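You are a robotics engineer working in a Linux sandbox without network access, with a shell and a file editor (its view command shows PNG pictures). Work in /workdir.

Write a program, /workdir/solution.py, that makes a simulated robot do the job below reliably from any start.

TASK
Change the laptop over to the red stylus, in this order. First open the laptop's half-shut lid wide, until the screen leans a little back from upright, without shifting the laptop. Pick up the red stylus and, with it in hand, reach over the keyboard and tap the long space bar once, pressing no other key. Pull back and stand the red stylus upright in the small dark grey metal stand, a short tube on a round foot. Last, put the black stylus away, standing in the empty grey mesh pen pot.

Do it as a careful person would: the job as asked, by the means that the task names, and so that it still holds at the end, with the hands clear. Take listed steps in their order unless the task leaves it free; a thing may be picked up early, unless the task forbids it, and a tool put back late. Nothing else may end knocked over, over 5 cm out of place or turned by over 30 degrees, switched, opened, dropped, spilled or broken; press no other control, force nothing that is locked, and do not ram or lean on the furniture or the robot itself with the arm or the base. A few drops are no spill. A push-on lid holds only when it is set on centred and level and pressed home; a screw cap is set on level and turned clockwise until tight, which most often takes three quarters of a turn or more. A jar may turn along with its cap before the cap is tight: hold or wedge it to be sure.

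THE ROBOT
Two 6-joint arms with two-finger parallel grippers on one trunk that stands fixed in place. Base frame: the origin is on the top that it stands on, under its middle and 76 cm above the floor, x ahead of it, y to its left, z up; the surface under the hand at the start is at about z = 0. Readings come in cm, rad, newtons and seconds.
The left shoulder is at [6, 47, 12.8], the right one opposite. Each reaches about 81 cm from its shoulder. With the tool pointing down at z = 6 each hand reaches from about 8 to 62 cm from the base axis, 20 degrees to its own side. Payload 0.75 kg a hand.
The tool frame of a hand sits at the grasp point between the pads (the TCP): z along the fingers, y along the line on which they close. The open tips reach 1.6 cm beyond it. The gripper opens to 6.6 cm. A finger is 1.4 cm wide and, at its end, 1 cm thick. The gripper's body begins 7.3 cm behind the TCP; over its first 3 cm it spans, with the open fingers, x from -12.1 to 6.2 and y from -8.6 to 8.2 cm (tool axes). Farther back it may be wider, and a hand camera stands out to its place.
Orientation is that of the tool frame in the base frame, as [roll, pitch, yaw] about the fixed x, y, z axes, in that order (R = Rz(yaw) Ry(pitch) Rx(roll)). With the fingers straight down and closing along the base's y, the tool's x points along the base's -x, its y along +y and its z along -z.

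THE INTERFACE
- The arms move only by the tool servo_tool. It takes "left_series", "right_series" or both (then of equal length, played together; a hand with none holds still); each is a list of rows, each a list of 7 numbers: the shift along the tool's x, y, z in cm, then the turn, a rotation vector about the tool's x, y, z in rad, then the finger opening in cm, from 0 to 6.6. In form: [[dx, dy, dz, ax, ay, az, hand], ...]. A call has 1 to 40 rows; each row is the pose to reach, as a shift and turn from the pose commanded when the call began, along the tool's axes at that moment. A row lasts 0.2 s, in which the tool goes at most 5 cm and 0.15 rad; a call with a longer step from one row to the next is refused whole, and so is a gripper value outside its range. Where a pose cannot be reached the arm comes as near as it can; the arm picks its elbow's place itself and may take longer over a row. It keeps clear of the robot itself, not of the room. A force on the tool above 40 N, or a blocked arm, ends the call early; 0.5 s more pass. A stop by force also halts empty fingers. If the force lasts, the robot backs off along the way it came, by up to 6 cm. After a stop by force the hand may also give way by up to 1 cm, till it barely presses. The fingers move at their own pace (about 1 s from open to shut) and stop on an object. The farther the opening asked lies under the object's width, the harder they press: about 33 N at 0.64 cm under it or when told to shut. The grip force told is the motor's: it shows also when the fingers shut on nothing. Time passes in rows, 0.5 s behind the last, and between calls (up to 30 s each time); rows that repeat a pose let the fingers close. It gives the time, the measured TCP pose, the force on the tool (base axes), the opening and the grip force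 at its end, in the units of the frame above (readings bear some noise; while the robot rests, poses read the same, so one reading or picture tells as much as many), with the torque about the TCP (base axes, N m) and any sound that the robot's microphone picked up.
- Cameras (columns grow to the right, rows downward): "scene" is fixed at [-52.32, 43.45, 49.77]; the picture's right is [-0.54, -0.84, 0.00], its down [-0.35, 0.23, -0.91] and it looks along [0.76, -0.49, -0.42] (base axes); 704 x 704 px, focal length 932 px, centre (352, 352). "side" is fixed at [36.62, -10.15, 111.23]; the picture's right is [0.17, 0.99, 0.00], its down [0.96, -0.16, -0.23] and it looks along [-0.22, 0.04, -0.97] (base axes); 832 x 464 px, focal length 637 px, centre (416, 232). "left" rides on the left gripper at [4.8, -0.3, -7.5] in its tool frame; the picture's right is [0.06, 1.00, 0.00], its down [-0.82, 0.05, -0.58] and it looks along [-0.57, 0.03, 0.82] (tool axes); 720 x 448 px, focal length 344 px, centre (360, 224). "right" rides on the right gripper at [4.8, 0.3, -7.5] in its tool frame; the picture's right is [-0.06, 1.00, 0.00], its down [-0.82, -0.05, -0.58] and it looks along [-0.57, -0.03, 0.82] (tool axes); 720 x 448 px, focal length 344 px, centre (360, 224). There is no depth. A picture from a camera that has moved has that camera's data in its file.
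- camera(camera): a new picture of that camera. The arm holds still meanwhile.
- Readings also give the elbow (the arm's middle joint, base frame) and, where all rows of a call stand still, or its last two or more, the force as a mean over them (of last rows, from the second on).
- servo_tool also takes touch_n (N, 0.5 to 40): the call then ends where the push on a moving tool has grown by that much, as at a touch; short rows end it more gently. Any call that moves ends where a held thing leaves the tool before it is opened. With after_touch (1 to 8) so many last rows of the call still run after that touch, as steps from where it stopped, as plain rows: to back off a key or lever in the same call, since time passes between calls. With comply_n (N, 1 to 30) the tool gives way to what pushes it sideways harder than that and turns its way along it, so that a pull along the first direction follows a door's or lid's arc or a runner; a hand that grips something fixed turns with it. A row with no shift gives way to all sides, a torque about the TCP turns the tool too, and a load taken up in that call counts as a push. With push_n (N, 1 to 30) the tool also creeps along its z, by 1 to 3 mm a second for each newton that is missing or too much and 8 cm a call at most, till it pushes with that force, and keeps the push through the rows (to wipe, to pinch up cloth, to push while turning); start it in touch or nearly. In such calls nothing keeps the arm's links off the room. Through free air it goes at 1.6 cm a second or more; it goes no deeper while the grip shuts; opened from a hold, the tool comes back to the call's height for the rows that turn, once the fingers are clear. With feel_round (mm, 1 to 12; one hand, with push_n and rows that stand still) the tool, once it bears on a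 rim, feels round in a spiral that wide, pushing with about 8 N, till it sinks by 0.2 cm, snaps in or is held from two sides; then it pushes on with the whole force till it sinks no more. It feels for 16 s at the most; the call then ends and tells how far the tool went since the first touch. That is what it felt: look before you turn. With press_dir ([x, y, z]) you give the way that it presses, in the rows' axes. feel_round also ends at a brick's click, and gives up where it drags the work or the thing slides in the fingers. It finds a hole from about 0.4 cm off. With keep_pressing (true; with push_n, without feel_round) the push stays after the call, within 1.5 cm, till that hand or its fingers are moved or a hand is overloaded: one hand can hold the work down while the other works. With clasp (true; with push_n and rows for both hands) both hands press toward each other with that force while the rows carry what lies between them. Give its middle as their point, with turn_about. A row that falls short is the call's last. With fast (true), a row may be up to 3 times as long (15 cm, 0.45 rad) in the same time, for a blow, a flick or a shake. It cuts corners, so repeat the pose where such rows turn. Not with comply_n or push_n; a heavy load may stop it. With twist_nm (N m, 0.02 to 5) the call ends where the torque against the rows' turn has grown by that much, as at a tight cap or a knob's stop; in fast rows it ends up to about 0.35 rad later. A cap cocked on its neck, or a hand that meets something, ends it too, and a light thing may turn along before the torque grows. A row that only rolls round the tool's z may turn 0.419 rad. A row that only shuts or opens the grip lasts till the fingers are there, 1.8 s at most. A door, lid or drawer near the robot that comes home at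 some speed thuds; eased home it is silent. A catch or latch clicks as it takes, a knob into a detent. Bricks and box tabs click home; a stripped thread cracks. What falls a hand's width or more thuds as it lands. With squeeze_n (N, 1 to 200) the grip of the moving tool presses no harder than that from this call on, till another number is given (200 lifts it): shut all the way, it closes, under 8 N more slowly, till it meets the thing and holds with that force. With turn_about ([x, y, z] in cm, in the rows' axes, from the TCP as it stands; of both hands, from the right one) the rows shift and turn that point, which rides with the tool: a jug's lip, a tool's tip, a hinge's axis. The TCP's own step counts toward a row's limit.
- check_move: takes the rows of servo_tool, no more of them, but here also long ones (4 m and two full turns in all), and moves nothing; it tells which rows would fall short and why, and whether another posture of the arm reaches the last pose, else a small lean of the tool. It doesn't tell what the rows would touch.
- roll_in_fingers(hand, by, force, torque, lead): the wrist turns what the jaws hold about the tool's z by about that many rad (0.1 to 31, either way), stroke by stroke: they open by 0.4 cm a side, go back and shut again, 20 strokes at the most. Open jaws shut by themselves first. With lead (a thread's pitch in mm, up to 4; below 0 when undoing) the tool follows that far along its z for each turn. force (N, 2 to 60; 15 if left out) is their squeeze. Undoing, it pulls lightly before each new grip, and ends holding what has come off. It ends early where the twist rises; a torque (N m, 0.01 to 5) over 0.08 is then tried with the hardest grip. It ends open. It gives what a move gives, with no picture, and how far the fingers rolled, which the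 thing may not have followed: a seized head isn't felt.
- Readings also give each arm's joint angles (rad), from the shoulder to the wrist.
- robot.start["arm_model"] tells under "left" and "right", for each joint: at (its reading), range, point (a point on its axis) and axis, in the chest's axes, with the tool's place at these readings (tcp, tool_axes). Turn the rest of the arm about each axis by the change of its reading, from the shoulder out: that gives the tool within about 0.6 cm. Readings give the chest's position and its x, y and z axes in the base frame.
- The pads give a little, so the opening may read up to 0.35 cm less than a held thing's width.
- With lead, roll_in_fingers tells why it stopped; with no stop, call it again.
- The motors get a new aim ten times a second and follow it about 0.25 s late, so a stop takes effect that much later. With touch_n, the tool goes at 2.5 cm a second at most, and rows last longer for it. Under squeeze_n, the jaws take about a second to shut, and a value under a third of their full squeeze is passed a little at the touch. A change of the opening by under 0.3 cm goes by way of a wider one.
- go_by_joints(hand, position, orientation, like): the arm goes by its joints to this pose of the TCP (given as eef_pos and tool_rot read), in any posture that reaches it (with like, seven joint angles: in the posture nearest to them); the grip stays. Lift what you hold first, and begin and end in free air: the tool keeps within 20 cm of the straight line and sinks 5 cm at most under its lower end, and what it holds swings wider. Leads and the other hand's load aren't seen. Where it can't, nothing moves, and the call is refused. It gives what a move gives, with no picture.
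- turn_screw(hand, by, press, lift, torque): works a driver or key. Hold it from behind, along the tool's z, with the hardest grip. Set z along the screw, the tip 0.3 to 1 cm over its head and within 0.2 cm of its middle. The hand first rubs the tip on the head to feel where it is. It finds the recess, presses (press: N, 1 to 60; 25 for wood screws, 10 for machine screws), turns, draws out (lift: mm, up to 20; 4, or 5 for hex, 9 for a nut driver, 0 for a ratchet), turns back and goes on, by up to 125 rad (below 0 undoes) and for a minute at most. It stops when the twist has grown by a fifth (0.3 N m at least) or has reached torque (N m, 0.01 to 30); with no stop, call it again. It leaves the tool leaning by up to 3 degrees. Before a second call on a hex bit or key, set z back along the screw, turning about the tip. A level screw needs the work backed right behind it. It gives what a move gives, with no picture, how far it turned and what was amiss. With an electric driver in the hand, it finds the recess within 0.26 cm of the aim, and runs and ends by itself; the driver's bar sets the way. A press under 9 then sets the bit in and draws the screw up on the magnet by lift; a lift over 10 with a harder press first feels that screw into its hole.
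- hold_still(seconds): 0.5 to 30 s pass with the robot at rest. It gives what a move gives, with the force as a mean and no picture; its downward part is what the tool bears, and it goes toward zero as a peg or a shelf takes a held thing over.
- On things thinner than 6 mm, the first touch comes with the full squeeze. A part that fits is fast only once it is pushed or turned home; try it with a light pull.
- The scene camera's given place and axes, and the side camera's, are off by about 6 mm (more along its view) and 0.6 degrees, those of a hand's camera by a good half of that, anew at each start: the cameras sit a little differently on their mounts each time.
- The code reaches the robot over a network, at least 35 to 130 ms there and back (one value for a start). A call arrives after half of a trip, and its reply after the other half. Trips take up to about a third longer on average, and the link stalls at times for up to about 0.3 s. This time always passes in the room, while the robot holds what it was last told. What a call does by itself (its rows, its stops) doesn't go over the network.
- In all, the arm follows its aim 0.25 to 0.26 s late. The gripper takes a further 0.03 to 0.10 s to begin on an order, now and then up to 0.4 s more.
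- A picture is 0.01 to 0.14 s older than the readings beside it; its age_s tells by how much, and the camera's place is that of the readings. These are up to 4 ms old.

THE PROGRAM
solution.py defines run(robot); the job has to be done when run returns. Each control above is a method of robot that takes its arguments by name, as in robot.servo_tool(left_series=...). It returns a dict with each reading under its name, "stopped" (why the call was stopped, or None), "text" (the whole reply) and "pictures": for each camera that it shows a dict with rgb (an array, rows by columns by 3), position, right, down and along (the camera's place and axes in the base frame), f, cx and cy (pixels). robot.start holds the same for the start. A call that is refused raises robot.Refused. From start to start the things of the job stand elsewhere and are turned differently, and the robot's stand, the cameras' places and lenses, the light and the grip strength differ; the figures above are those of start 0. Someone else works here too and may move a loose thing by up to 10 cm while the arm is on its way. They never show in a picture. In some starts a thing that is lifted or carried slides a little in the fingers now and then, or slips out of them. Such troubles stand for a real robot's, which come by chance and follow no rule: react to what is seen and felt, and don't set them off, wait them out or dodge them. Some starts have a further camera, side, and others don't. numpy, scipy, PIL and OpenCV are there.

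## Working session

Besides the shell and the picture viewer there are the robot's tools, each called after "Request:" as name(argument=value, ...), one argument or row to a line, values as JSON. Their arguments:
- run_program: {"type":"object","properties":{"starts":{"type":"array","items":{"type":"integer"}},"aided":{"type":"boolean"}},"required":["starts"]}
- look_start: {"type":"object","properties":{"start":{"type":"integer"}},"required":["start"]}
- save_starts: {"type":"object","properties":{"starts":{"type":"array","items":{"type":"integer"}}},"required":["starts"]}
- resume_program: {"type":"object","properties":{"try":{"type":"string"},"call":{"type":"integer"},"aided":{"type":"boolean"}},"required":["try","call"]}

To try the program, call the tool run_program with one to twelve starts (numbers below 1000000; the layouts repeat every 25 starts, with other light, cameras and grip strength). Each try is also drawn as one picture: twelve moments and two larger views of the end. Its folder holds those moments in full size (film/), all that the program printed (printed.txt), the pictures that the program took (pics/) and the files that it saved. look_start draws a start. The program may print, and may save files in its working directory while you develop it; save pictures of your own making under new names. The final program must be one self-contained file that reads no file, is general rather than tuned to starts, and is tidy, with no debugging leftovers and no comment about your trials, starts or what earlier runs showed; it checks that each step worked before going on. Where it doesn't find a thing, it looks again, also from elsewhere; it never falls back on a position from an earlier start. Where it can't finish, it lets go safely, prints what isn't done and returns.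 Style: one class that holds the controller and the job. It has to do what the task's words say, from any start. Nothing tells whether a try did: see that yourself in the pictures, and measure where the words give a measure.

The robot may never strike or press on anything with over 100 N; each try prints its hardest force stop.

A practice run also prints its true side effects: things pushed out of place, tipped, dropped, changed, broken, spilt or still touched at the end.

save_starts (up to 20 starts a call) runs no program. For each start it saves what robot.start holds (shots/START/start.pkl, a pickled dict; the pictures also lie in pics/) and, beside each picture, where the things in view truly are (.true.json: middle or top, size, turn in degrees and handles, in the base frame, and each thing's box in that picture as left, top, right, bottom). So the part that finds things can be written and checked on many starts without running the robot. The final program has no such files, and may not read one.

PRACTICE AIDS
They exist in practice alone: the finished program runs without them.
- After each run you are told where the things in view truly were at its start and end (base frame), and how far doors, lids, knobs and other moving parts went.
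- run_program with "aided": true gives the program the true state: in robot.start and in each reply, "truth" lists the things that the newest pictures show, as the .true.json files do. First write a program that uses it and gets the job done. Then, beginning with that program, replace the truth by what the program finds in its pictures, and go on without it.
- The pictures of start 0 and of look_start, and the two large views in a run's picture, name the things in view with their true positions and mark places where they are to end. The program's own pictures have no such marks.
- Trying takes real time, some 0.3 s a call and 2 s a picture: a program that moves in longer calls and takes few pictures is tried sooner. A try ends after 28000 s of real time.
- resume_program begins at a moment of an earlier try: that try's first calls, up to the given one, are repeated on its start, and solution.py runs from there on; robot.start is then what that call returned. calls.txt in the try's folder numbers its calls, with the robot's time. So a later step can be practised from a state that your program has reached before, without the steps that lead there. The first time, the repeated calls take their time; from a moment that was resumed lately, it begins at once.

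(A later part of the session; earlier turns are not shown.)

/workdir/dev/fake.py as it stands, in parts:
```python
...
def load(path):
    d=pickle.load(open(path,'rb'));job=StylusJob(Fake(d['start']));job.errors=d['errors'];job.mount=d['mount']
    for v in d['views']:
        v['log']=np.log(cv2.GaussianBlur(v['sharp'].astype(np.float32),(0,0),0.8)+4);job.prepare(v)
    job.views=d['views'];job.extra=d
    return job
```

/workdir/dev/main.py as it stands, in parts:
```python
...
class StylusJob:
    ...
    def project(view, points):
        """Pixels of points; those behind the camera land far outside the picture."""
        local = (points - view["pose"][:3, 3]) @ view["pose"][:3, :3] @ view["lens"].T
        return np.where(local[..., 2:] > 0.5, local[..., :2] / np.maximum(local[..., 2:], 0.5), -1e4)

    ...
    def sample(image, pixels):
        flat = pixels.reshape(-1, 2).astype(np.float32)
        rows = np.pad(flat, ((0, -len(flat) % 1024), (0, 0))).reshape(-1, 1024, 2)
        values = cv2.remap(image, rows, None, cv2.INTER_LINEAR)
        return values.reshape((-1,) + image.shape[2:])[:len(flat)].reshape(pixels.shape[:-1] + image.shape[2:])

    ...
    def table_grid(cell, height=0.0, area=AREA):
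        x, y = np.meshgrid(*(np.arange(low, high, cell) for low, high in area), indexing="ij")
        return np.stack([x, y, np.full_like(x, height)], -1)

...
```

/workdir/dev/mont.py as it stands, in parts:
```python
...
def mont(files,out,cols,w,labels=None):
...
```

```bash
cd /workdir && cat src/10_kin.py
```

```text
    # ------------------------------------------------------------------ kinematics

    def joints(self, hand):
        return np.delete(self.state[hand + "_joint angles"], 2)

    def foot(self, hand, errors):
        return frame(turn(X, errors[6]) @ turn(Y, errors[7]), self.shoulder[hand] + errors[8:11])

    def chain(self, hand, q, errors=None):
        """Elbow, wrist and tool pose at joint readings q: truly, or as read if errors are zero."""
        errors = self.errors[hand] if errors is None else errors
        q, sense, foot = np.moveaxis(q + errors[:6], -1, 0), self.sense[hand], self.foot(hand, errors)
        rot = foot[:3, :3] @ turn(Z, sense * q[0]) @ turn(Y, q[1])
        elbow = foot[:3, 3] + rot @ ELBOW
        rot = rot @ turn(Y, q[2]) @ turn(Z, sense * q[3])
        wrist = elbow + FOREARM * rot[..., 2]
        rot = rot @ turn(Y, q[4]) @ turn(Z, sense * q[5])
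        return elbow, wrist, frame(rot, wrist + HAND * rot[..., 2])

    def tool(self, hand):
        return self.chain(hand, self.joints(hand))[2]

    def read_pose(self, hand, q):
        return self.chain(hand, q, np.zeros(17))[2]

    def solve_arm(self, hand, poses, errors=None):
        """Joint readings for tool poses, for both ways to bend the wrist; NaN where out of reach."""
        errors = self.errors[hand] if errors is None else errors
        local = np.linalg.inv(self.foot(hand, errors)) @ poses
        wrist = local[..., :3, 3] - HAND * local[..., :3, 2]
        upper, lean = np.linalg.norm(ELBOW), np.arctan2(ELBOW[0], ELBOW[2])
        cosine = ((wrist ** 2).sum(-1) - upper ** 2 - FOREARM ** 2) / (2 * upper * FOREARM)
        bend = np.arccos(np.where(abs(cosine) < 1, cosine, np.nan))
        waist = np.arctan2(wrist[..., 1], wrist[..., 0])
        lift = (np.arctan2(np.hypot(wrist[..., 0], wrist[..., 1]), wrist[..., 2])
                - np.arctan2(FOREARM * np.sin(bend), upper + FOREARM * np.cos(bend)))
        rest = turn(Y, -lift - bend) @ turn(Z, -waist) @ local[..., :3, :3]
        sense = self.sense[hand]
        return np.array([np.stack([sense * waist, lift - lean, bend + lean,
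                                   sense * np.arctan2(way * rest[..., 1, 2], way * rest[..., 0, 2]),
                                   way * np.arccos(np.clip(rest[..., 2, 2], -1, 1)),
                                   sense * np.arctan2(way * rest[..., 2, 1], -way * rest[..., 2, 0])], -1)
                         for way in (1, -1)]) - errors[:6]

    def nearest_posture(self, hand, pose, q, errors=None):
        options = self.solve_arm(hand, pose, errors)
        options = q + (options - q + np.pi) % (2 * np.pi) - np.pi
        return options[np.argmin(abs(options - q).sum(-1))]

    def joint_room(self, hand, q):
        """How far the joints stay from their ends, and the elbow from being stretched out."""
        low, high = self.limits[hand]
        room = np.minimum(np.minimum(q - low, high - q).min(-1), (q[..., 2] - 0.45) / 2)
        return np.nan_to_num(room, nan=-1.0)

    # ------------------------------------------------------------------ clearance

    def balls(self, hand, q, opening, held):
        """Balls that cover the arm at postures q: centres (..., n, 3), radii and the name of each one's part."""
        elbow, wrist, tool = self.chain(hand, q)
        fingers = np.vstack([(FINGER_BALLS + [0, opening / 2, 0, 0]) * [1, side, 1, 1] for side in (1, -1)])
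        parts = {"body": BODY_BALLS, "finger": fingers}
        if held is not None:
            parts["load"] = np.c_[carry(held, np.outer(np.linspace(0.4, STYLUS - 0.4, 12), -X)), np.full(12, 0.5)]
        local = np.vstack(list(parts.values()))
        steps = np.linspace(0, 1, 7)[:, None]
        fore = elbow[..., None, :] + steps[:-1] * (wrist - elbow)[..., None, :]
        upper = self.shoulder[hand] + steps[2:-1] * (elbow - self.shoulder[hand])[..., None, :]
        names = [name for name, part in parts.items() for _ in part] + ["fore"] * 6 + ["upper"] * 4
        radii = np.r_[local[:, 3], 5.5, 4.0, 3.2, 3.2, 4.0, 4.0, 3.5, 3.5, 3.5, 4.5]
        return np.concatenate([carry(tool, local[:, :3]), fore, upper], -2), radii, np.array(names)

    def clearance(self, hand, q, opening=None, held=None, touching=(), alone=False):
        """Least gap between the arm and all else at postures q. Fingers and load may meet what is in touching."""
        centres, radii, part = self.balls(hand, q, self.opening[hand] if opening is None else opening, held)
        gaps = {"table": centres[..., 2], **self.thing_distances(centres)}
        working = np.isin(part, ("finger", "load"))
        gap = np.min([np.where(working & (name in touching), np.inf, g) for name, g in gaps.items()], 0)
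        for a, b, radius in POLE:
            gap = np.minimum(gap, rod_distance(centres, a, b) - radius)
        for side in HANDS:
            foot = np.minimum(can_distance(centres, self.shoulder[side], 11.0, 1.5),
                              np.minimum(can_distance(centres, self.shoulder[side], 7.0, 8.5),
                                         can_distance(centres, self.shoulder[side], 5.0, 17.0)))
            gap = np.where((part == "upper") & (side == hand), gap, np.minimum(gap, foot))
        gap = (gap - radii).min(-1)
        head = (part == "body") & (np.arange(len(part)) < len(BODY_BALLS) - 3) | working
        pairs = [(head, centres[..., -10:, :], radii[-10:] - 0.5)]
        if not alone:
            other = HANDS[1 - HANDS.index(hand)]
            others, sizes, _ = self.balls(other, self.joints(other), WIDE, None)
            pairs.append((np.ones(len(part), bool), others, sizes + 1.0))
        for mine, others, sizes in pairs:
            apart = np.linalg.norm(centres[..., mine, None, :] - others[..., None, :, :], axis=-1)
            gap = np.minimum(gap, (apart - radii[mine, None] - sizes).min((-1, -2)))
        return gap

    # ------------------------------------------------------------------ motion

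    def note(self, reply):
        self.state.update(reply)
        return reply

    def route(self, hand, goal):
        """Postures between which the arm can go by its joints, clear of everything."""
        start, held = self.joints(hand), self.held[hand]
        ends = self.clearance(hand, np.array([start, goal]), held=held)

        def clear(a, b):
            q = np.linspace(a, b, int(abs(b - a)[:3].max() / 0.03 + abs(b - a)[3:].max() / 0.1) + 2)
            needed = np.full(len(q), 2.5)
            for end, gap in zip((start, goal), ends):
                needed = np.minimum(needed, gap - 0.3 + 3 * np.maximum(abs(q - end).max(-1) - 0.1, 0))
            return (self.clearance(hand, q, held=held) > needed).all()

        def raised(q):
            lifted = [self.nearest_posture(hand, shifted(self.chain(hand, q)[2], up * Z), q) for up in (7, 14)]
            return [q] + [p for p in lifted if self.joint_room(hand, p) > 0.03]

        ways = [[start, a, b, goal] for a in raised(start) for b in raised(goal)]
        for spread in np.linspace(0.15, 0.7, 60):
            _, a, b, _ = ways[self.random.integers(len(raised(start)) * len(raised(goal)))]
            via = a + self.random.uniform(0.2, 0.8) * (b - a) + self.random.normal(0, spread, 6) * [0.7, 0.7, 0.7, 1, 1, 1]
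            via[1] -= spread / 2
            if self.joint_room(hand, via) > 0.05:
                ways.append([start, a, via, b, goal])
        for way in ways:
            legs = [(a, b) for a, b in zip(way, way[1:]) if a is not b]
            if all(clear(a, b) for a, b in legs):
                yield [q for a, b in legs for q in np.linspace(a, b, int(abs(b - a).max() / 1.3) + 2)[1:]]

    def travel(self, hand, goal):
        """Goes through free air to a posture; the other arm makes room first."""
        other = HANDS[1 - HANDS.index(hand)]
        if abs(goal - PARKED).max() > 0.01:
            self.park(other)
        for _ in range(5):
            way = next(self.route(hand, goal), None)
            if way is None:
                continue
            try:
                for q in way:
                    aim = q - np.where(q > self.joints(hand), *self.slack[hand])
                    pose = self.read_pose(hand, aim)
                    reply = self.note(self.robot.go_by_joints(
                        hand=hand, position=pose[:3, 3].tolist(), like=np.insert(aim, 2, 0).tolist(),
                        orientation=Rotation.from_matrix(pose[:3, :3]).as_euler("xyz").tolist()))
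                    self.aim[hand] = self.joints(hand) if reply["stopped"] else aim
                    if reply["stopped"]:
                        break
                else:
                    return
            except self.robot.Refused:
                self.travel_aside(hand)
        raise RuntimeError(f"the {hand} arm found no clear way")

    def travel_aside(self, hand):
        """Lifts the hand a little, so that the next way begins elsewhere."""
        pose = shifted(self.tool(hand), 3 * Z)
        if self.joint_room(hand, self.nearest_posture(hand, pose, self.joints(hand))) > 0.02:
            self.glide(hand, pose)

    def park(self, hand):
        if abs(self.joints(hand) - PARKED).max() > 0.1:
            self.travel(hand, PARKED)

    def play(self, hand, aims, **options):
        """Sends joint aims as rows of servo_tool."""
        for first in range(0, len(aims), 40):
            block = aims[first:first + 40]
            steps = np.linalg.inv(self.read_pose(hand, self.aim[hand])) @ self.read_pose(hand, block)
            rows = np.c_[steps[:, :3, 3], Rotation.from_matrix(steps[:, :3, :3]).as_rotvec(),
                         np.full(len(block), self.opening[hand])]
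            reply = self.note(self.robot.servo_tool(**{hand + "_series": rows.tolist()}, **options))
            self.aim[hand] = self.joints(hand) if reply["stopped"] else block[-1]
            if reply["stopped"]:
                break
        return reply

    def glide(self, hand, *poses, step=1.0, free=True):
        """Moves the tool along straight lines through poses, leading each joint by its slack."""
        before, last = self.joints(hand), self.tool(hand)
        path = [before]
        for pose in poses:
            swing = Rotation.from_matrix(pose[:3, :3] @ last[:3, :3].T).as_rotvec()
            shift = pose[:3, 3] - last[:3, 3]
            count = int(max(np.linalg.norm(shift) / step, np.linalg.norm(swing) / 0.06)) + 1
            for share in np.arange(1, count + 1) / count:
                between = frame(Rotation.from_rotvec(share * swing).as_matrix() @ last[:3, :3], last[:3, 3] + share * shift)
                path.append(self.nearest_posture(hand, between, path[-1]))
            last = pose
        path = np.array(path)
        if np.isnan(path).any():
            raise RuntimeError(f"the {hand} arm can't reach there")
        slack, lag, way, mark, aims = self.slack[hand], before - self.aim[hand], np.zeros(6), before, []
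        for q in path[1:]:
            moving = abs(q - mark) > 0.0008
            way, mark = np.where(moving, np.sign(q - mark), way), np.where(moving, q, mark)
            new = np.where(way > 0, np.minimum(slack[0], lag), np.where(way < 0, np.maximum(slack[1], lag), lag))
            if abs(new - lag).max() > 0.01:
                aims.append(path[len(aims) and np.argmin(abs(path - q).sum(1)) - 1] - new)
            lag = new
            aims.append(q - lag)
        reply = self.play(hand, np.array(aims))
        if free and not reply["stopped"]:
            now = self.joints(hand)
            stuck = (abs(now - before) < 0.0008) & (abs(path - before).max(0) < 0.01)
            seen = now - self.aim[hand] - 0.002 * way * stuck
            slack[0], slack[1] = np.where(way > 0, seen, slack[0]), np.where(way < 0, seen, slack[1])
            slack[:] = np.clip(np.sort(slack, 0), -0.03, 0.06)
        return reply

    def miss(self, hand, pose, point):
        """From where a point of the tool is to where it would be with the tool at pose."""
        return (pose - self.tool(hand))[:3] @ np.r_[point, 1]

    def settle(self, hand, pose, point=(0, 0, 0), within=0.08, step=1.0):
        """Brings the tool to a pose until the given point of it is that near to its place."""
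        for _ in range(6):
            if self.glide(hand, pose, step=step)["stopped"]:
                return False
            if np.linalg.norm(self.miss(hand, pose, point)) < within:
                break
        return np.linalg.norm(self.miss(hand, pose, point)) < 3 * within

    def grip(self, hand, opening, **options):
        self.opening[hand] = opening
        return self.play(hand, np.tile(self.aim[hand], (3, 1)), **options)
```

```bash
cd /workdir && cat src/20_cal.py src/30_things.py dev/tail_survey.py dev/fake.py dev/mont.py; ls runs dev
```

```text
    # ------------------------------------------------------------------ pictures and calibration

    def look(self, hand):
        """A new picture of a hand's camera, with the posture in which it was taken."""
        self.note(self.robot.hold_still(seconds=0.5))
        picture = self.robot.camera(camera=hand)["pictures"][hand]
        smooth = cv2.GaussianBlur(np.asarray(picture["rgb"], np.float32), (0, 0), 0.8)
        view = {"hand": hand, "q": self.joints(hand), "width": self.state[hand + "_width"], "held": self.held[hand],
                "log": np.log(smooth + 4), "sharp": np.asarray(picture["rgb"]),
                "lens": np.array([[picture["f"], 0, picture["cx"] - 0.5], [0, picture["f"], picture["cy"] - 0.5], [0, 0, 1]]),
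                "read": frame(np.array([picture["right"], picture["down"], picture["along"]]).T, picture["position"])}
        if hand in self.mount:
            self.prepare(view)
        return view

    def true_mount(self, hand, errors=None):
        errors = self.errors[hand] if errors is None else errors
        mount = self.mount[hand]
        return frame(Rotation.from_rotvec(errors[11:14]).as_matrix() @ mount[:3, :3], mount[:3, 3] + errors[14:])

    def prepare(self, view, margin=5):
        """Gives a view its true camera pose and the mask of what the fingers leave free."""
        hand = view["hand"]
        q = self.nearest_posture(hand, view["read"] @ np.linalg.inv(self.mount[hand]), view["q"], np.zeros(17))
        if abs(q - view["q"]).max() < 0.05:
            view["q"] = q
        view["tool"] = self.chain(hand, view["q"])[2]
        view["pose"] = view["tool"] @ self.true_mount(hand)
        covered = np.zeros(view["log"].shape[:2], np.uint8)
        for side in (1, -1):
            corners = carry(view["tool"], (FINGER_HULL + [0, view["width"] / 2, 0]) * [1, side, 1])
            cv2.fillConvexPoly(covered, cv2.convexHull(self.project(view, corners).round().astype(np.int32)), 1)
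        view["past fingers"] = 1.0 - cv2.dilate(covered, np.ones((2 * margin + 1,) * 2, np.uint8)).astype(np.float32)
        if view["held"] is not None:
            corners = np.array(list(itertools.product((0, -STYLUS), (-0.6, 0.6), (-0.5, 0.5))))
            corners = carry(view["tool"] @ view["held"], corners)
            cv2.fillConvexPoly(covered, cv2.convexHull(self.project(view, corners).round().astype(np.int32)), 1)
        view["free"] = 1.0 - cv2.dilate(covered, np.ones((2 * margin + 1,) * 2, np.uint8)).astype(np.float32)

    @staticmethod
    def project(view, points):
        """Pixels of points; those behind the camera land far outside the picture."""
        local = (points - view["pose"][:3, 3]) @ view["pose"][:3, :3] @ view["lens"].T
        return np.where(local[..., 2:] > 0.5, local[..., :2] / np.maximum(local[..., 2:], 0.5), -1e4)

    @staticmethod
    def sample(image, pixels):
        flat = pixels.reshape(-1, 2).astype(np.float32)
        rows = np.pad(flat, ((0, -len(flat) % 1024), (0, 0))).reshape(-1, 1024, 2)
        values = cv2.remap(image, rows, None, cv2.INTER_LINEAR)
        return values.reshape((-1,) + image.shape[2:])[:len(flat)].reshape(pixels.shape[:-1] + image.shape[2:])

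    @staticmethod
    def table_grid(cell, height=0.0, area=AREA):
        x, y = np.meshgrid(*(np.arange(low, high, cell) for low, high in area), indexing="ij")
        return np.stack([x, y, np.full_like(x, height)], -1)

    def wood(self, view):
        """Mask of the pixels that show the bare table top: far less blue than anything grey, black or red."""
        red, green, blue = np.moveaxis(view["log"], -1, 0)
        mask = (blue - red < -0.85) & (blue - green < -0.45) & (green - red < -0.25) & (red > 3.8)
        return mask * view["free"]

    def grain(self, view, cell=0.1):
        """Features of the table's grain, found in the picture as it would be from straight above."""
        grid, camera = self.table_grid(cell), view["pose"][:3, 3]
        pixels = self.project(view, grid)
        usable = self.sample(cv2.morphologyEx(self.wood(view), cv2.MORPH_CLOSE, np.ones((3, 3))), pixels) > 0.99
        usable &= np.linalg.norm(grid - camera, axis=-1) < 2.1 * camera[2]
        weight = cv2.erode(usable.astype(np.float32), np.ones((5, 5)))
        grey = self.sample(np.log(view["sharp"][..., :2].sum(-1, dtype=np.float32) + 10), pixels)
        detail = (grey - cv2.blur(grey * weight, (41, 41)) / (cv2.blur(weight, (41, 41)) + 1e-3)) * weight
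        image = np.clip(128 + 500 * detail, 0, 255).astype(np.uint8)
        sift = cv2.SIFT_create(2500, contrastThreshold=0.015, edgeThreshold=20)
        points = {p.pt: p for p in sift.detect(image, cv2.erode(weight, np.ones((9, 9))).astype(np.uint8))}
        if len(points) < 30:
            return None
        for point in points.values():
            point.angle = 0
        points, marks = sift.compute(image, list(points.values()))
        spots = np.array([p.pt[::-1] for p in points]) * cell + AREA[:, 0]
        rays = unit((np.c_[spots, np.zeros(len(spots))] - camera) @ view["pose"][:3, :3])
        return spots.astype(np.float32), rays, unit(marks)

    def add_grain(self, view):
        """Matches the grain in a view with that in the views before it."""
        view["grain"] = self.grain(view)
        if view["grain"] is None:
            return
        spots, rays, marks = view["grain"]
        for index, other in enumerate(self.views):
            spots2, rays2, marks2 = other["grain"]
            alike = (marks @ marks2.T) * (abs(spots[:, None] - spots2) < 9).all(-1)
            rows, best = np.arange(len(spots)), alike.argmax(1)
            first = alike[rows, best]
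            alike[rows, best] = 0
            rows = rows[(first > 0.8) & (1 - first < 0.6 * (1 - alike.max(1)))]
            if len(rows) < 20:
                continue
            _, fitting = cv2.findHomography(spots[rows], spots2[best[rows]], cv2.RANSAC, 0.2)
            if fitting is not None and fitting.sum() >= 20:
                rows = self.random.permutation(rows[fitting.ravel() > 0])[:60]
                self.matches.append((np.full(len(rows), len(self.views)), rays[rows],
                                     np.full(len(rows), index), rays2[best[rows]]))
        self.views.append(view)

    def calibrate(self):
        """Finds the errors of both arms with which all matched grain meets on the table; tells what is left, in rad."""
        first, rays1, second, rays2 = (np.concatenate(column) for column in zip(*self.matches))
        q = np.array([view["q"] for view in self.views])
        owner = np.array([view["hand"] for view in self.views])

        def gaps(values):
            poses = np.zeros((len(q), 4, 4))
            for hand, errors in zip(HANDS, values.reshape(2, -1)):
                poses[owner == hand] = self.chain(hand, q[owner == hand], errors)[2] @ self.true_mount(hand, errors)
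            spots, blur = [], 0
            for index, rays in ((first, rays1), (second, rays2)):
                rays = np.einsum("nij,nj->ni", poses[index, :3, :3], rays)
                reach = -poses[index, 2, 3] / rays[:, 2]
                spots.append(poses[index, :2, 3] + reach[:, None] * rays[:, :2])
                blur = blur + (reach / rays[:, 2]) ** 2
            return ((spots[0] - spots[1]) / np.sqrt(blur)[:, None]).ravel()

        prior = np.tile(np.repeat([0.05, 0.004, 0.1, 0.004, 0.4], [6, 2, 3, 3, 3]), 2) ** -2.0
        values = np.concatenate([self.errors[h] for h in HANDS])
        for scale in np.maximum(0.1 * 0.5 ** np.arange(12), 0.002):
            left = gaps(values)
            slope = np.array([gaps(values + 1e-5 * e) - left for e in np.eye(len(values))]) / 1e-5
            size = np.linalg.norm(left.reshape(-1, 2), axis=1)
            weighted = slope * np.repeat(1 / (1 + (size / scale) ** 2), 2) / 0.004 ** 2
            values = values - np.linalg.solve(weighted @ slope.T + np.diag(prior), weighted @ left + prior * values)
        self.errors = dict(zip(HANDS, values.reshape(2, -1)))
        for view in self.views:
            self.prepare(view)
        return np.median(size)

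    def sweep(self, hand, offset=(0, 0, 0)):
        """Pictures of the table from the survey poses of one hand."""
        views, mirror = [], np.sign(self.shoulder[hand][1])
        for pos, heading, tilt in SURVEY:
            pose = tool_pose((np.array(pos) + offset) * [1, mirror, 1], np.radians(heading) * mirror, np.radians(tilt))
            q = self.solve_arm(hand, pose)[0]
            if self.joint_room(hand, q) > 0.02 and self.clearance(hand, q, held=self.held[hand], alone=True) > 2:
                self.travel(hand, q)
                views.append(self.look(hand))
        return views

    def survey(self):
        """Looks over the table with both hands and calibrates them."""
        for offset in ((0, 0, 0), (-3, 3, 0)):
            for hand in HANDS:
                views = self.sweep(hand, offset)
                if hand not in self.mount:
                    mounts = np.array([np.linalg.inv(self.read_pose(hand, v["q"])) @ v["read"] for v in views])
                    self.mount[hand] = frame(Rotation.from_matrix(mounts[:, :3, :3]).mean().as_matrix(),
                                             mounts[:, :3, 3].mean(0))
                for view in views:
                    self.prepare(view, margin=25)
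                    self.add_grain(view)
            if len(self.matches) > 25 and self.calibrate() < 0.003:
                return
        raise RuntimeError("the arms could not be calibrated on the table")

    def thing_distances(self, points):
        return {"unknown": points[..., 2] - np.where(points[..., 0] > 22, 15, 10)}


def dump(job, name='views.pkl'):
    import pickle
    pickle.dump(dict(start={k:v for k,v in job.robot.start.items() if k!='pictures'},errors=job.errors,mount=job.mount,
        views=[{k:v[k] for k in ('hand','q','width','held','sharp','lens','read')} for v in job.views]),open(name,'wb'))

def run(robot):
    import time
    t=time.time()
    job=StylusJob(robot)
    job.survey()
    print(len(job.views),len(job.matches),'%.4f'%job.calibrate(),round(time.time()-t))
    dump(job)
import sys;sys.path.insert(0,'/workdir/dev')
from main import *
import pickle,time
np.set_printoptions(precision=2,suppress=True,linewidth=170)
class Fake:
    class Refused(Exception): pass
    def __init__(s,start): s.start=start;s.st=dict(start);s.n=0
    def go_by_joints(s,hand,position,orientation,like):
        s.st[hand+'_joint angles']=like;s.n+=1;return dict(s.st,stopped=None)
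def load(path):
    d=pickle.load(open(path,'rb'));job=StylusJob(Fake(d['start']));job.errors=d['errors'];job.mount=d['mount']
    for v in d['views']:
        v['log']=np.log(cv2.GaussianBlur(v['sharp'].astype(np.float32),(0,0),0.8)+4);job.prepare(v)
    job.views=d['views'];job.extra=d
    return job
import sys,cv2,numpy as np
def mont(files,out,cols,w,labels=None):
    ims=[]
    for i,f in enumerate(files):
        im=cv2.imread(f) if isinstance(f,str) else f
        if im is None: continue
        im=cv2.resize(im,(w,int(im.shape[0]*w/im.shape[1])),interpolation=cv2.INTER_AREA if w<im.shape[1] else cv2.INTER_CUBIC)
        cv2.putText(im,str(labels[i]) if labels else str(i),(3,14),0,0.5,(255,255,0),1)
        ims.append(im)
    h=max(i.shape[0] for i in ims)
    ims=[np.pad(i,((0,h-i.shape[0]),(0,0),(0,0))) for i in ims]
    while len(ims)%cols: ims.append(ims[0]*0)
    cv2.imwrite(out,np.vstack([np.hstack(ims[i:i+cols]) for i in range(0,len(ims),cols)]))
if __name__=='__main__':
    import os
    mont(sys.argv[4:],sys.argv[1],int(sys.argv[2]),int(sys.argv[3]),[os.path.basename(f)[:-4] if 'shots' not in f else f.split('/')[1] for f in sys.argv[4:]])
dev:
ba0.py
cal.py
fake.py
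fing.py
fit0.py
fit1.py
fit2.py
k0.py
kin.py
main.py
mont.py
summ.py
t1.py
t2.py
tail_survey.py
vis.py

runs:
003_start1
004_start1
004_start26
005_start17
005_start24
005_start9
006_start0
006_start1
006_start12
006_start17
006_start19
006_start5
006_start7
006_start9
```

```bash
cd /workdir/dev && python3 -c "
from fake import *
from mont import mont
job=load('../runs/006_start0/views.pkl')
mont([v['sharp'][...,::-1] for v in job.views],'/tmp/a.png',4,480)
"; ls ../runs/006_start0 ../shots/0; cat ../shots/0/pics/*scene.true.json | head -c 3000
```

```text
../runs/006_start0:
calls.txt
film
film.png
pics
printed.txt
solution.py
views.pkl

../shots/0:
pics
start.pkl
{"time_s": 0.0, "things": [{"name": "laptop lid", "centre": [42.2, 10.2, 7.8], "handles": [[32.7, 9.4, 13.9]], "moves": "turns", "axis": [-0.09, 1.0, 0.0], "pivot": [51.0, 11.0, 0.9], "now": 35.0, "shut_open": [0.0, 105.0], "box": [0, 261, 312, 373]}, {"name": "stylus", "centre": [15.1, 8.8, 0.5], "size": [12.2, 1.4, 0.9], "yaw": -160.0, "tilt": 3, "foot_top_z": [0.0, 1.0], "box": [226, 459, 326, 509]}, {"name": "space bar", "centre": [39.5, 12.3, 1.1], "handles": [[39.5, 12.3, 1.1]], "moves": "slides", "axis": [0.03, 0.0, -1.0], "now": -0.0, "shut_open": [0.0, 0.1], "box": [104, 370, 184, 399]}, {"name": "stylus stand", "top": [21.6, -3.0, 0.8], "size": [1.9, 1.9], "yaw": 25.0}, {"name": "stylus", "centre": [9.6, 26.5, 0.5], "size": [12.2, 1.4, 0.9], "yaw": -135.0, "tilt": 3, "foot_top_z": [0.0, 1.0], "box": [43, 563, 185, 594]}, {"name": "pens", "top": [38.0, -28.2, 0.4], "size": [5.5, 5.5], "yaw": 24.0}, {"name": "mug", "centre": [33.0, -46.0, 5.3], "size": [11.6, 7.8, 9.5], "yaw": 115.0, "tilt": 0, "foot_top_z": [0.6, 10.1], "handles": [[30.7, -41.1, 6.1]], "box": [542, 225, 607, 309]}, {"name": "coaster",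 "centre": [33.8, -47.6, 0.3], "size": [10.0, 10.0, 0.6], "yaw": -90.0, "tilt": 0, "foot_top_z": [0.0, 0.6], "box": [533, 290, 606, 318]}, {"name": "left alt key", "centre": [39.0, 18.0, 1.1], "handles": [[39.0, 18.0, 1.1]], "moves": "slides", "axis": [0.03, 0.0, -1.0], "now": -0.0, "shut_open": [0.0, 0.1], "box": [87, 393, 106, 404]}, {"name": "fn key", "centre": [38.8, 19.9, 1.1], "handles": [[38.8, 19.9, 1.1]], "moves": "slides", "axis": [0.03, 0.0, -1.0], "now": -0.0, "shut_open": [0.0, 0.1], "box": [70, 398, 90, 409]}, {"name": "trackpad", "centre": [33.5, 9.4, 0.8], "handles": [[33.5, 9.4, 1.0]], "moves": "slides", "axis": [0.03, 0.0, -1.0], "now": -0.0, "shut_open": [0.0, 0.1], "box": [132, 375, 248, 429]}, {"name": "left ctrl key", "centre": [38.6, 22.3, 1.1], "handles": [[38.6, 22.3, 1.1]], "moves": "slides", "axis": [0.03, 0.0, -1.0], "now": -0.0, "shut_open": [0.0, 0.1], "box": [45, 403, 73, 417]}, {"name": "letter x key", "centre": [41.0, 16.8, 1.1], "handles": [[41.0, 16.8, 1.2]], "moves": "slides", "axis": [0.03, 0.0, -1.0], "now": -0.0, "shut_open": [0.0, 0.1], "box": [92, 383, 111, 393]}, {"name": "letter z key", "centre": [40.9, 18.7, 1.1], "handles": [[40.9, 18.7, 1.2]], "moves": "slides", "axis": [0.03, 0.0, -1.0], "now": -0.0, "shut_open": [0.0, 0.1], "box": [76, 388, 94, 397]}, {"name": "letter c key", "centre": [41.2, 14.9, 1.1], "handles": [[41.2, 14.9, 1.2]], "moves": "slides", "axis": [0.03, 0.0, -1.0], "now": -0.0, "shut_open": [0.0, 0.1], "box": [108, 378, 126, 388]}, {"name": "left shift key", "centre": [40.6, 21.8, 1.1], "handles": [[40.6, 21.8, 1.2]], "moves": "slides", "axis": [0.03, 0.0, -1.0], "now": -0.0, "shut_open": [0.0, 0.1], "box": [38, 392, 78, 409]}]}
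```

View /tmp/a.png

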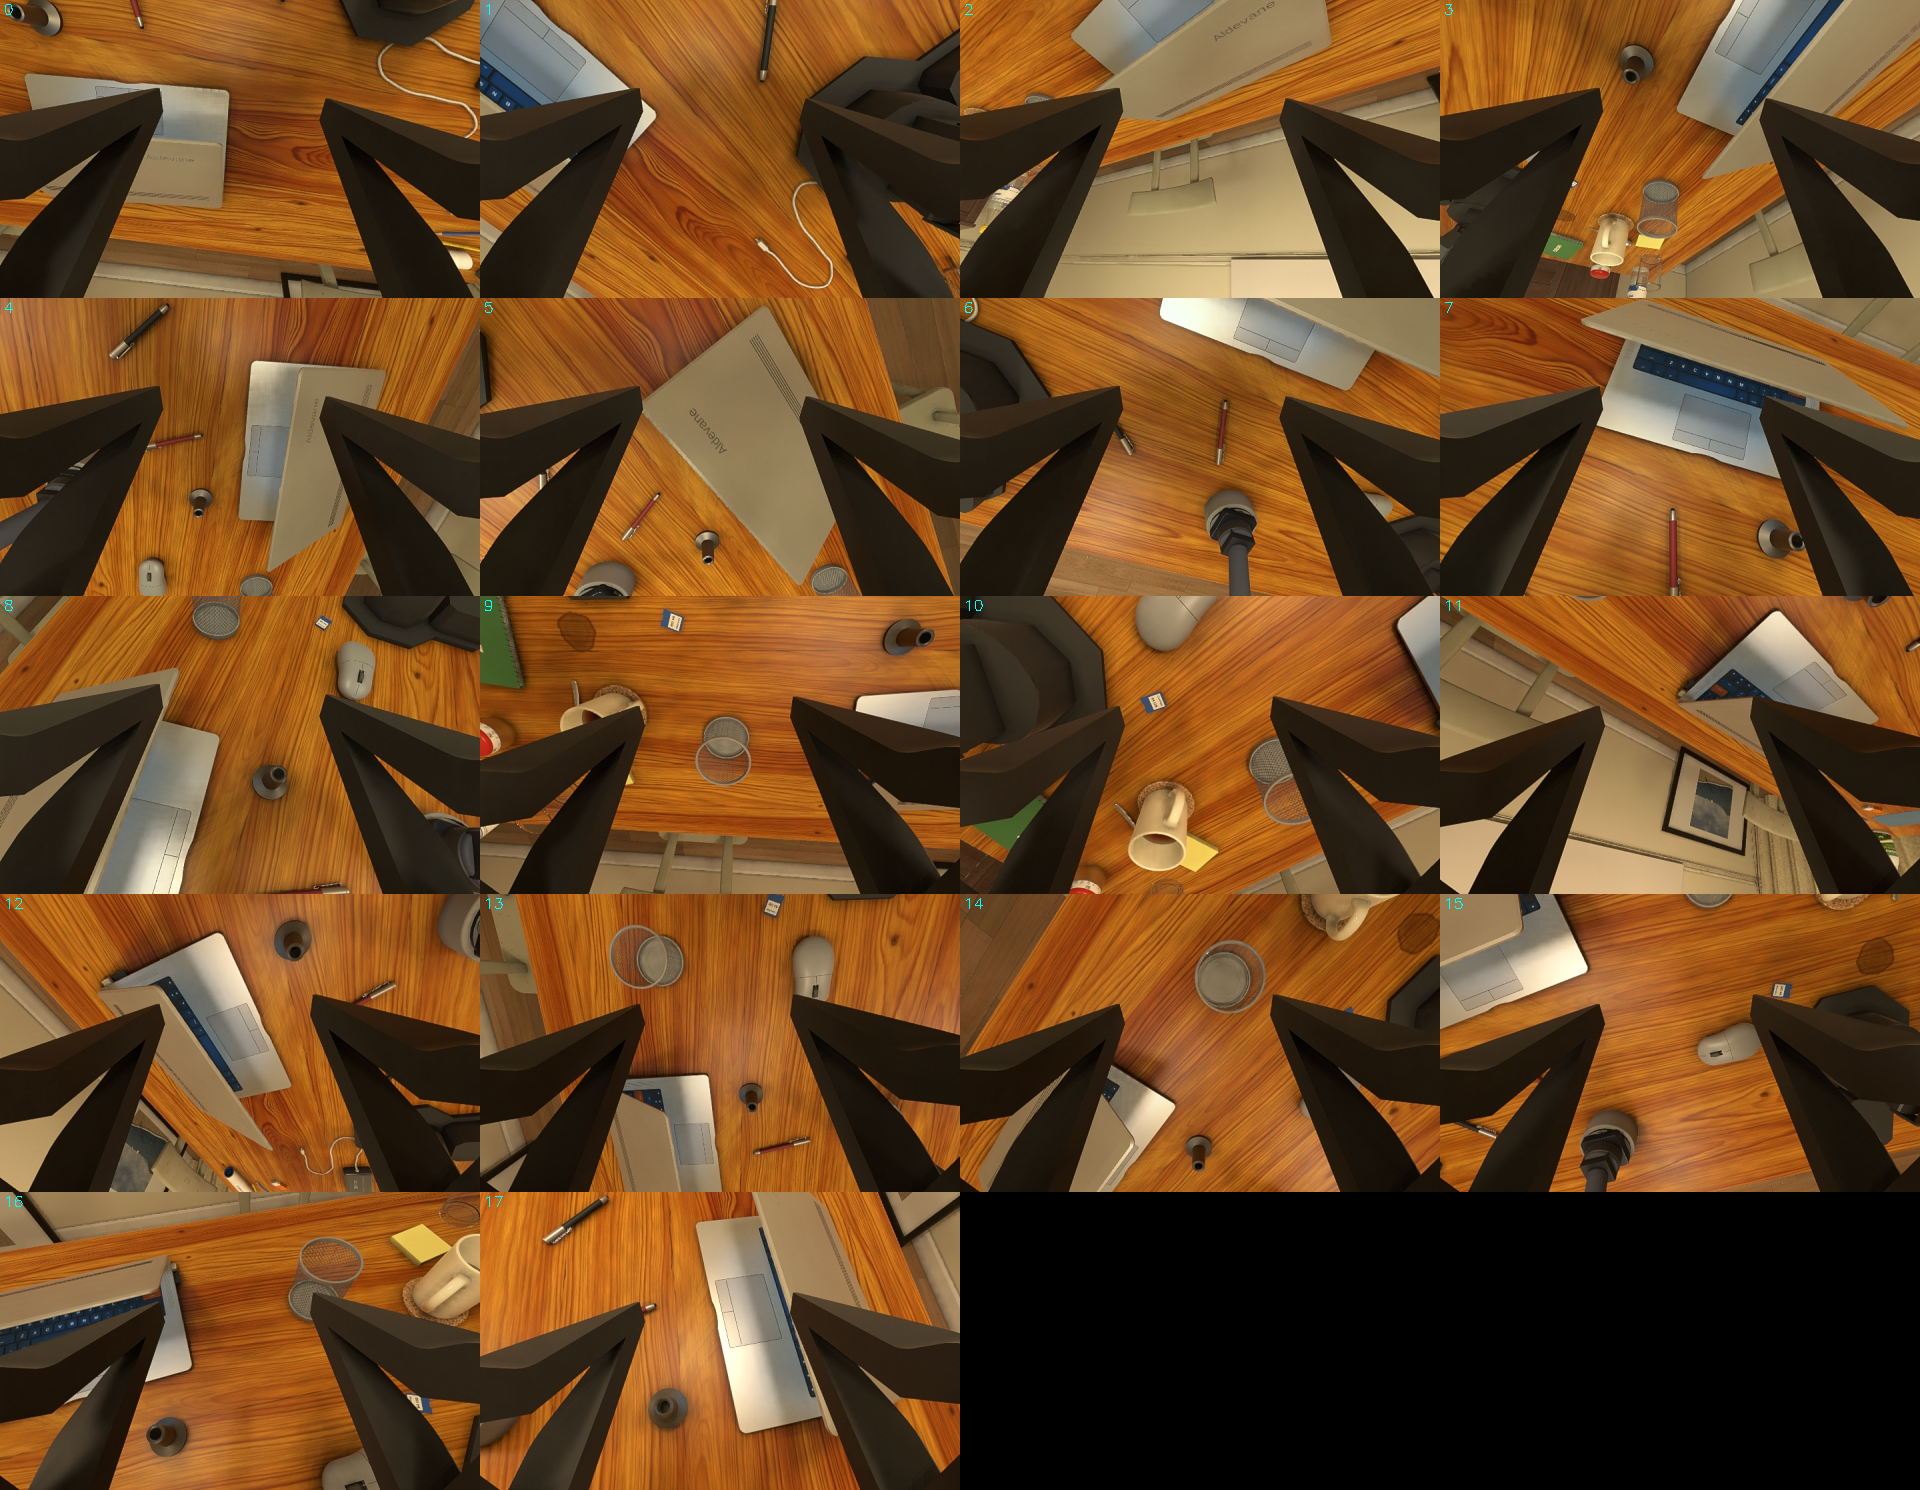

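```bash
cd /workdir/dev && cat > m1.py <<'E'
from fake import *
from mont import mont
import warnings;warnings.simplefilter('ignore')
ims=[]
for s in (0,1,5,7,9,12,17,19):
    job=load(f'../runs/006_start{s}/views.pkl')
    g=job.table_grid(0.2,0.4)
    L=[];W=[]
    for v in job.views:
        px=job.project(v,g);cam=v['pose'][:3,3]
        ok=(job.sample(v['free'],px)>0.99)&(np.linalg.norm(g-cam,axis=-1)<2.6*cam[2])
        l=job.sample(v['log'],px);l[~ok]=np.nan;L.append(l)
    L=np.array(L);n=np.isfinite(L[...,0]).sum(0)
    med=np.nan_to_num(np.exp(np.nanmedian(L,0)))
    bg=L[...,2]-L[...,1]
    mn=np.nan_to_num(np.nanmin(bg,0),nan=-2)
    a=med[::-1,::-1,::-1].astype(np.uint8)
    b=np.clip((mn+1.3)*200,0,255)[::-1,::-1].astype(np.uint8)
    c=cv2.applyColorMap(np.clip(n*30,0,255).astype(np.uint8)[::-1,::-1],cv2.COLORMAP_JET)
    ims+= [a,cv2.cvtColor(b,cv2.COLOR_GRAY2BGR)]
    if s==0: cov=c
mont([np.ascontiguousarray(i) for i in ims],'/tmp/a.png',4,500);cv2.imwrite('/tmp/b.png',cov)
E
python3 m1.py
```

```text
(no output)
```

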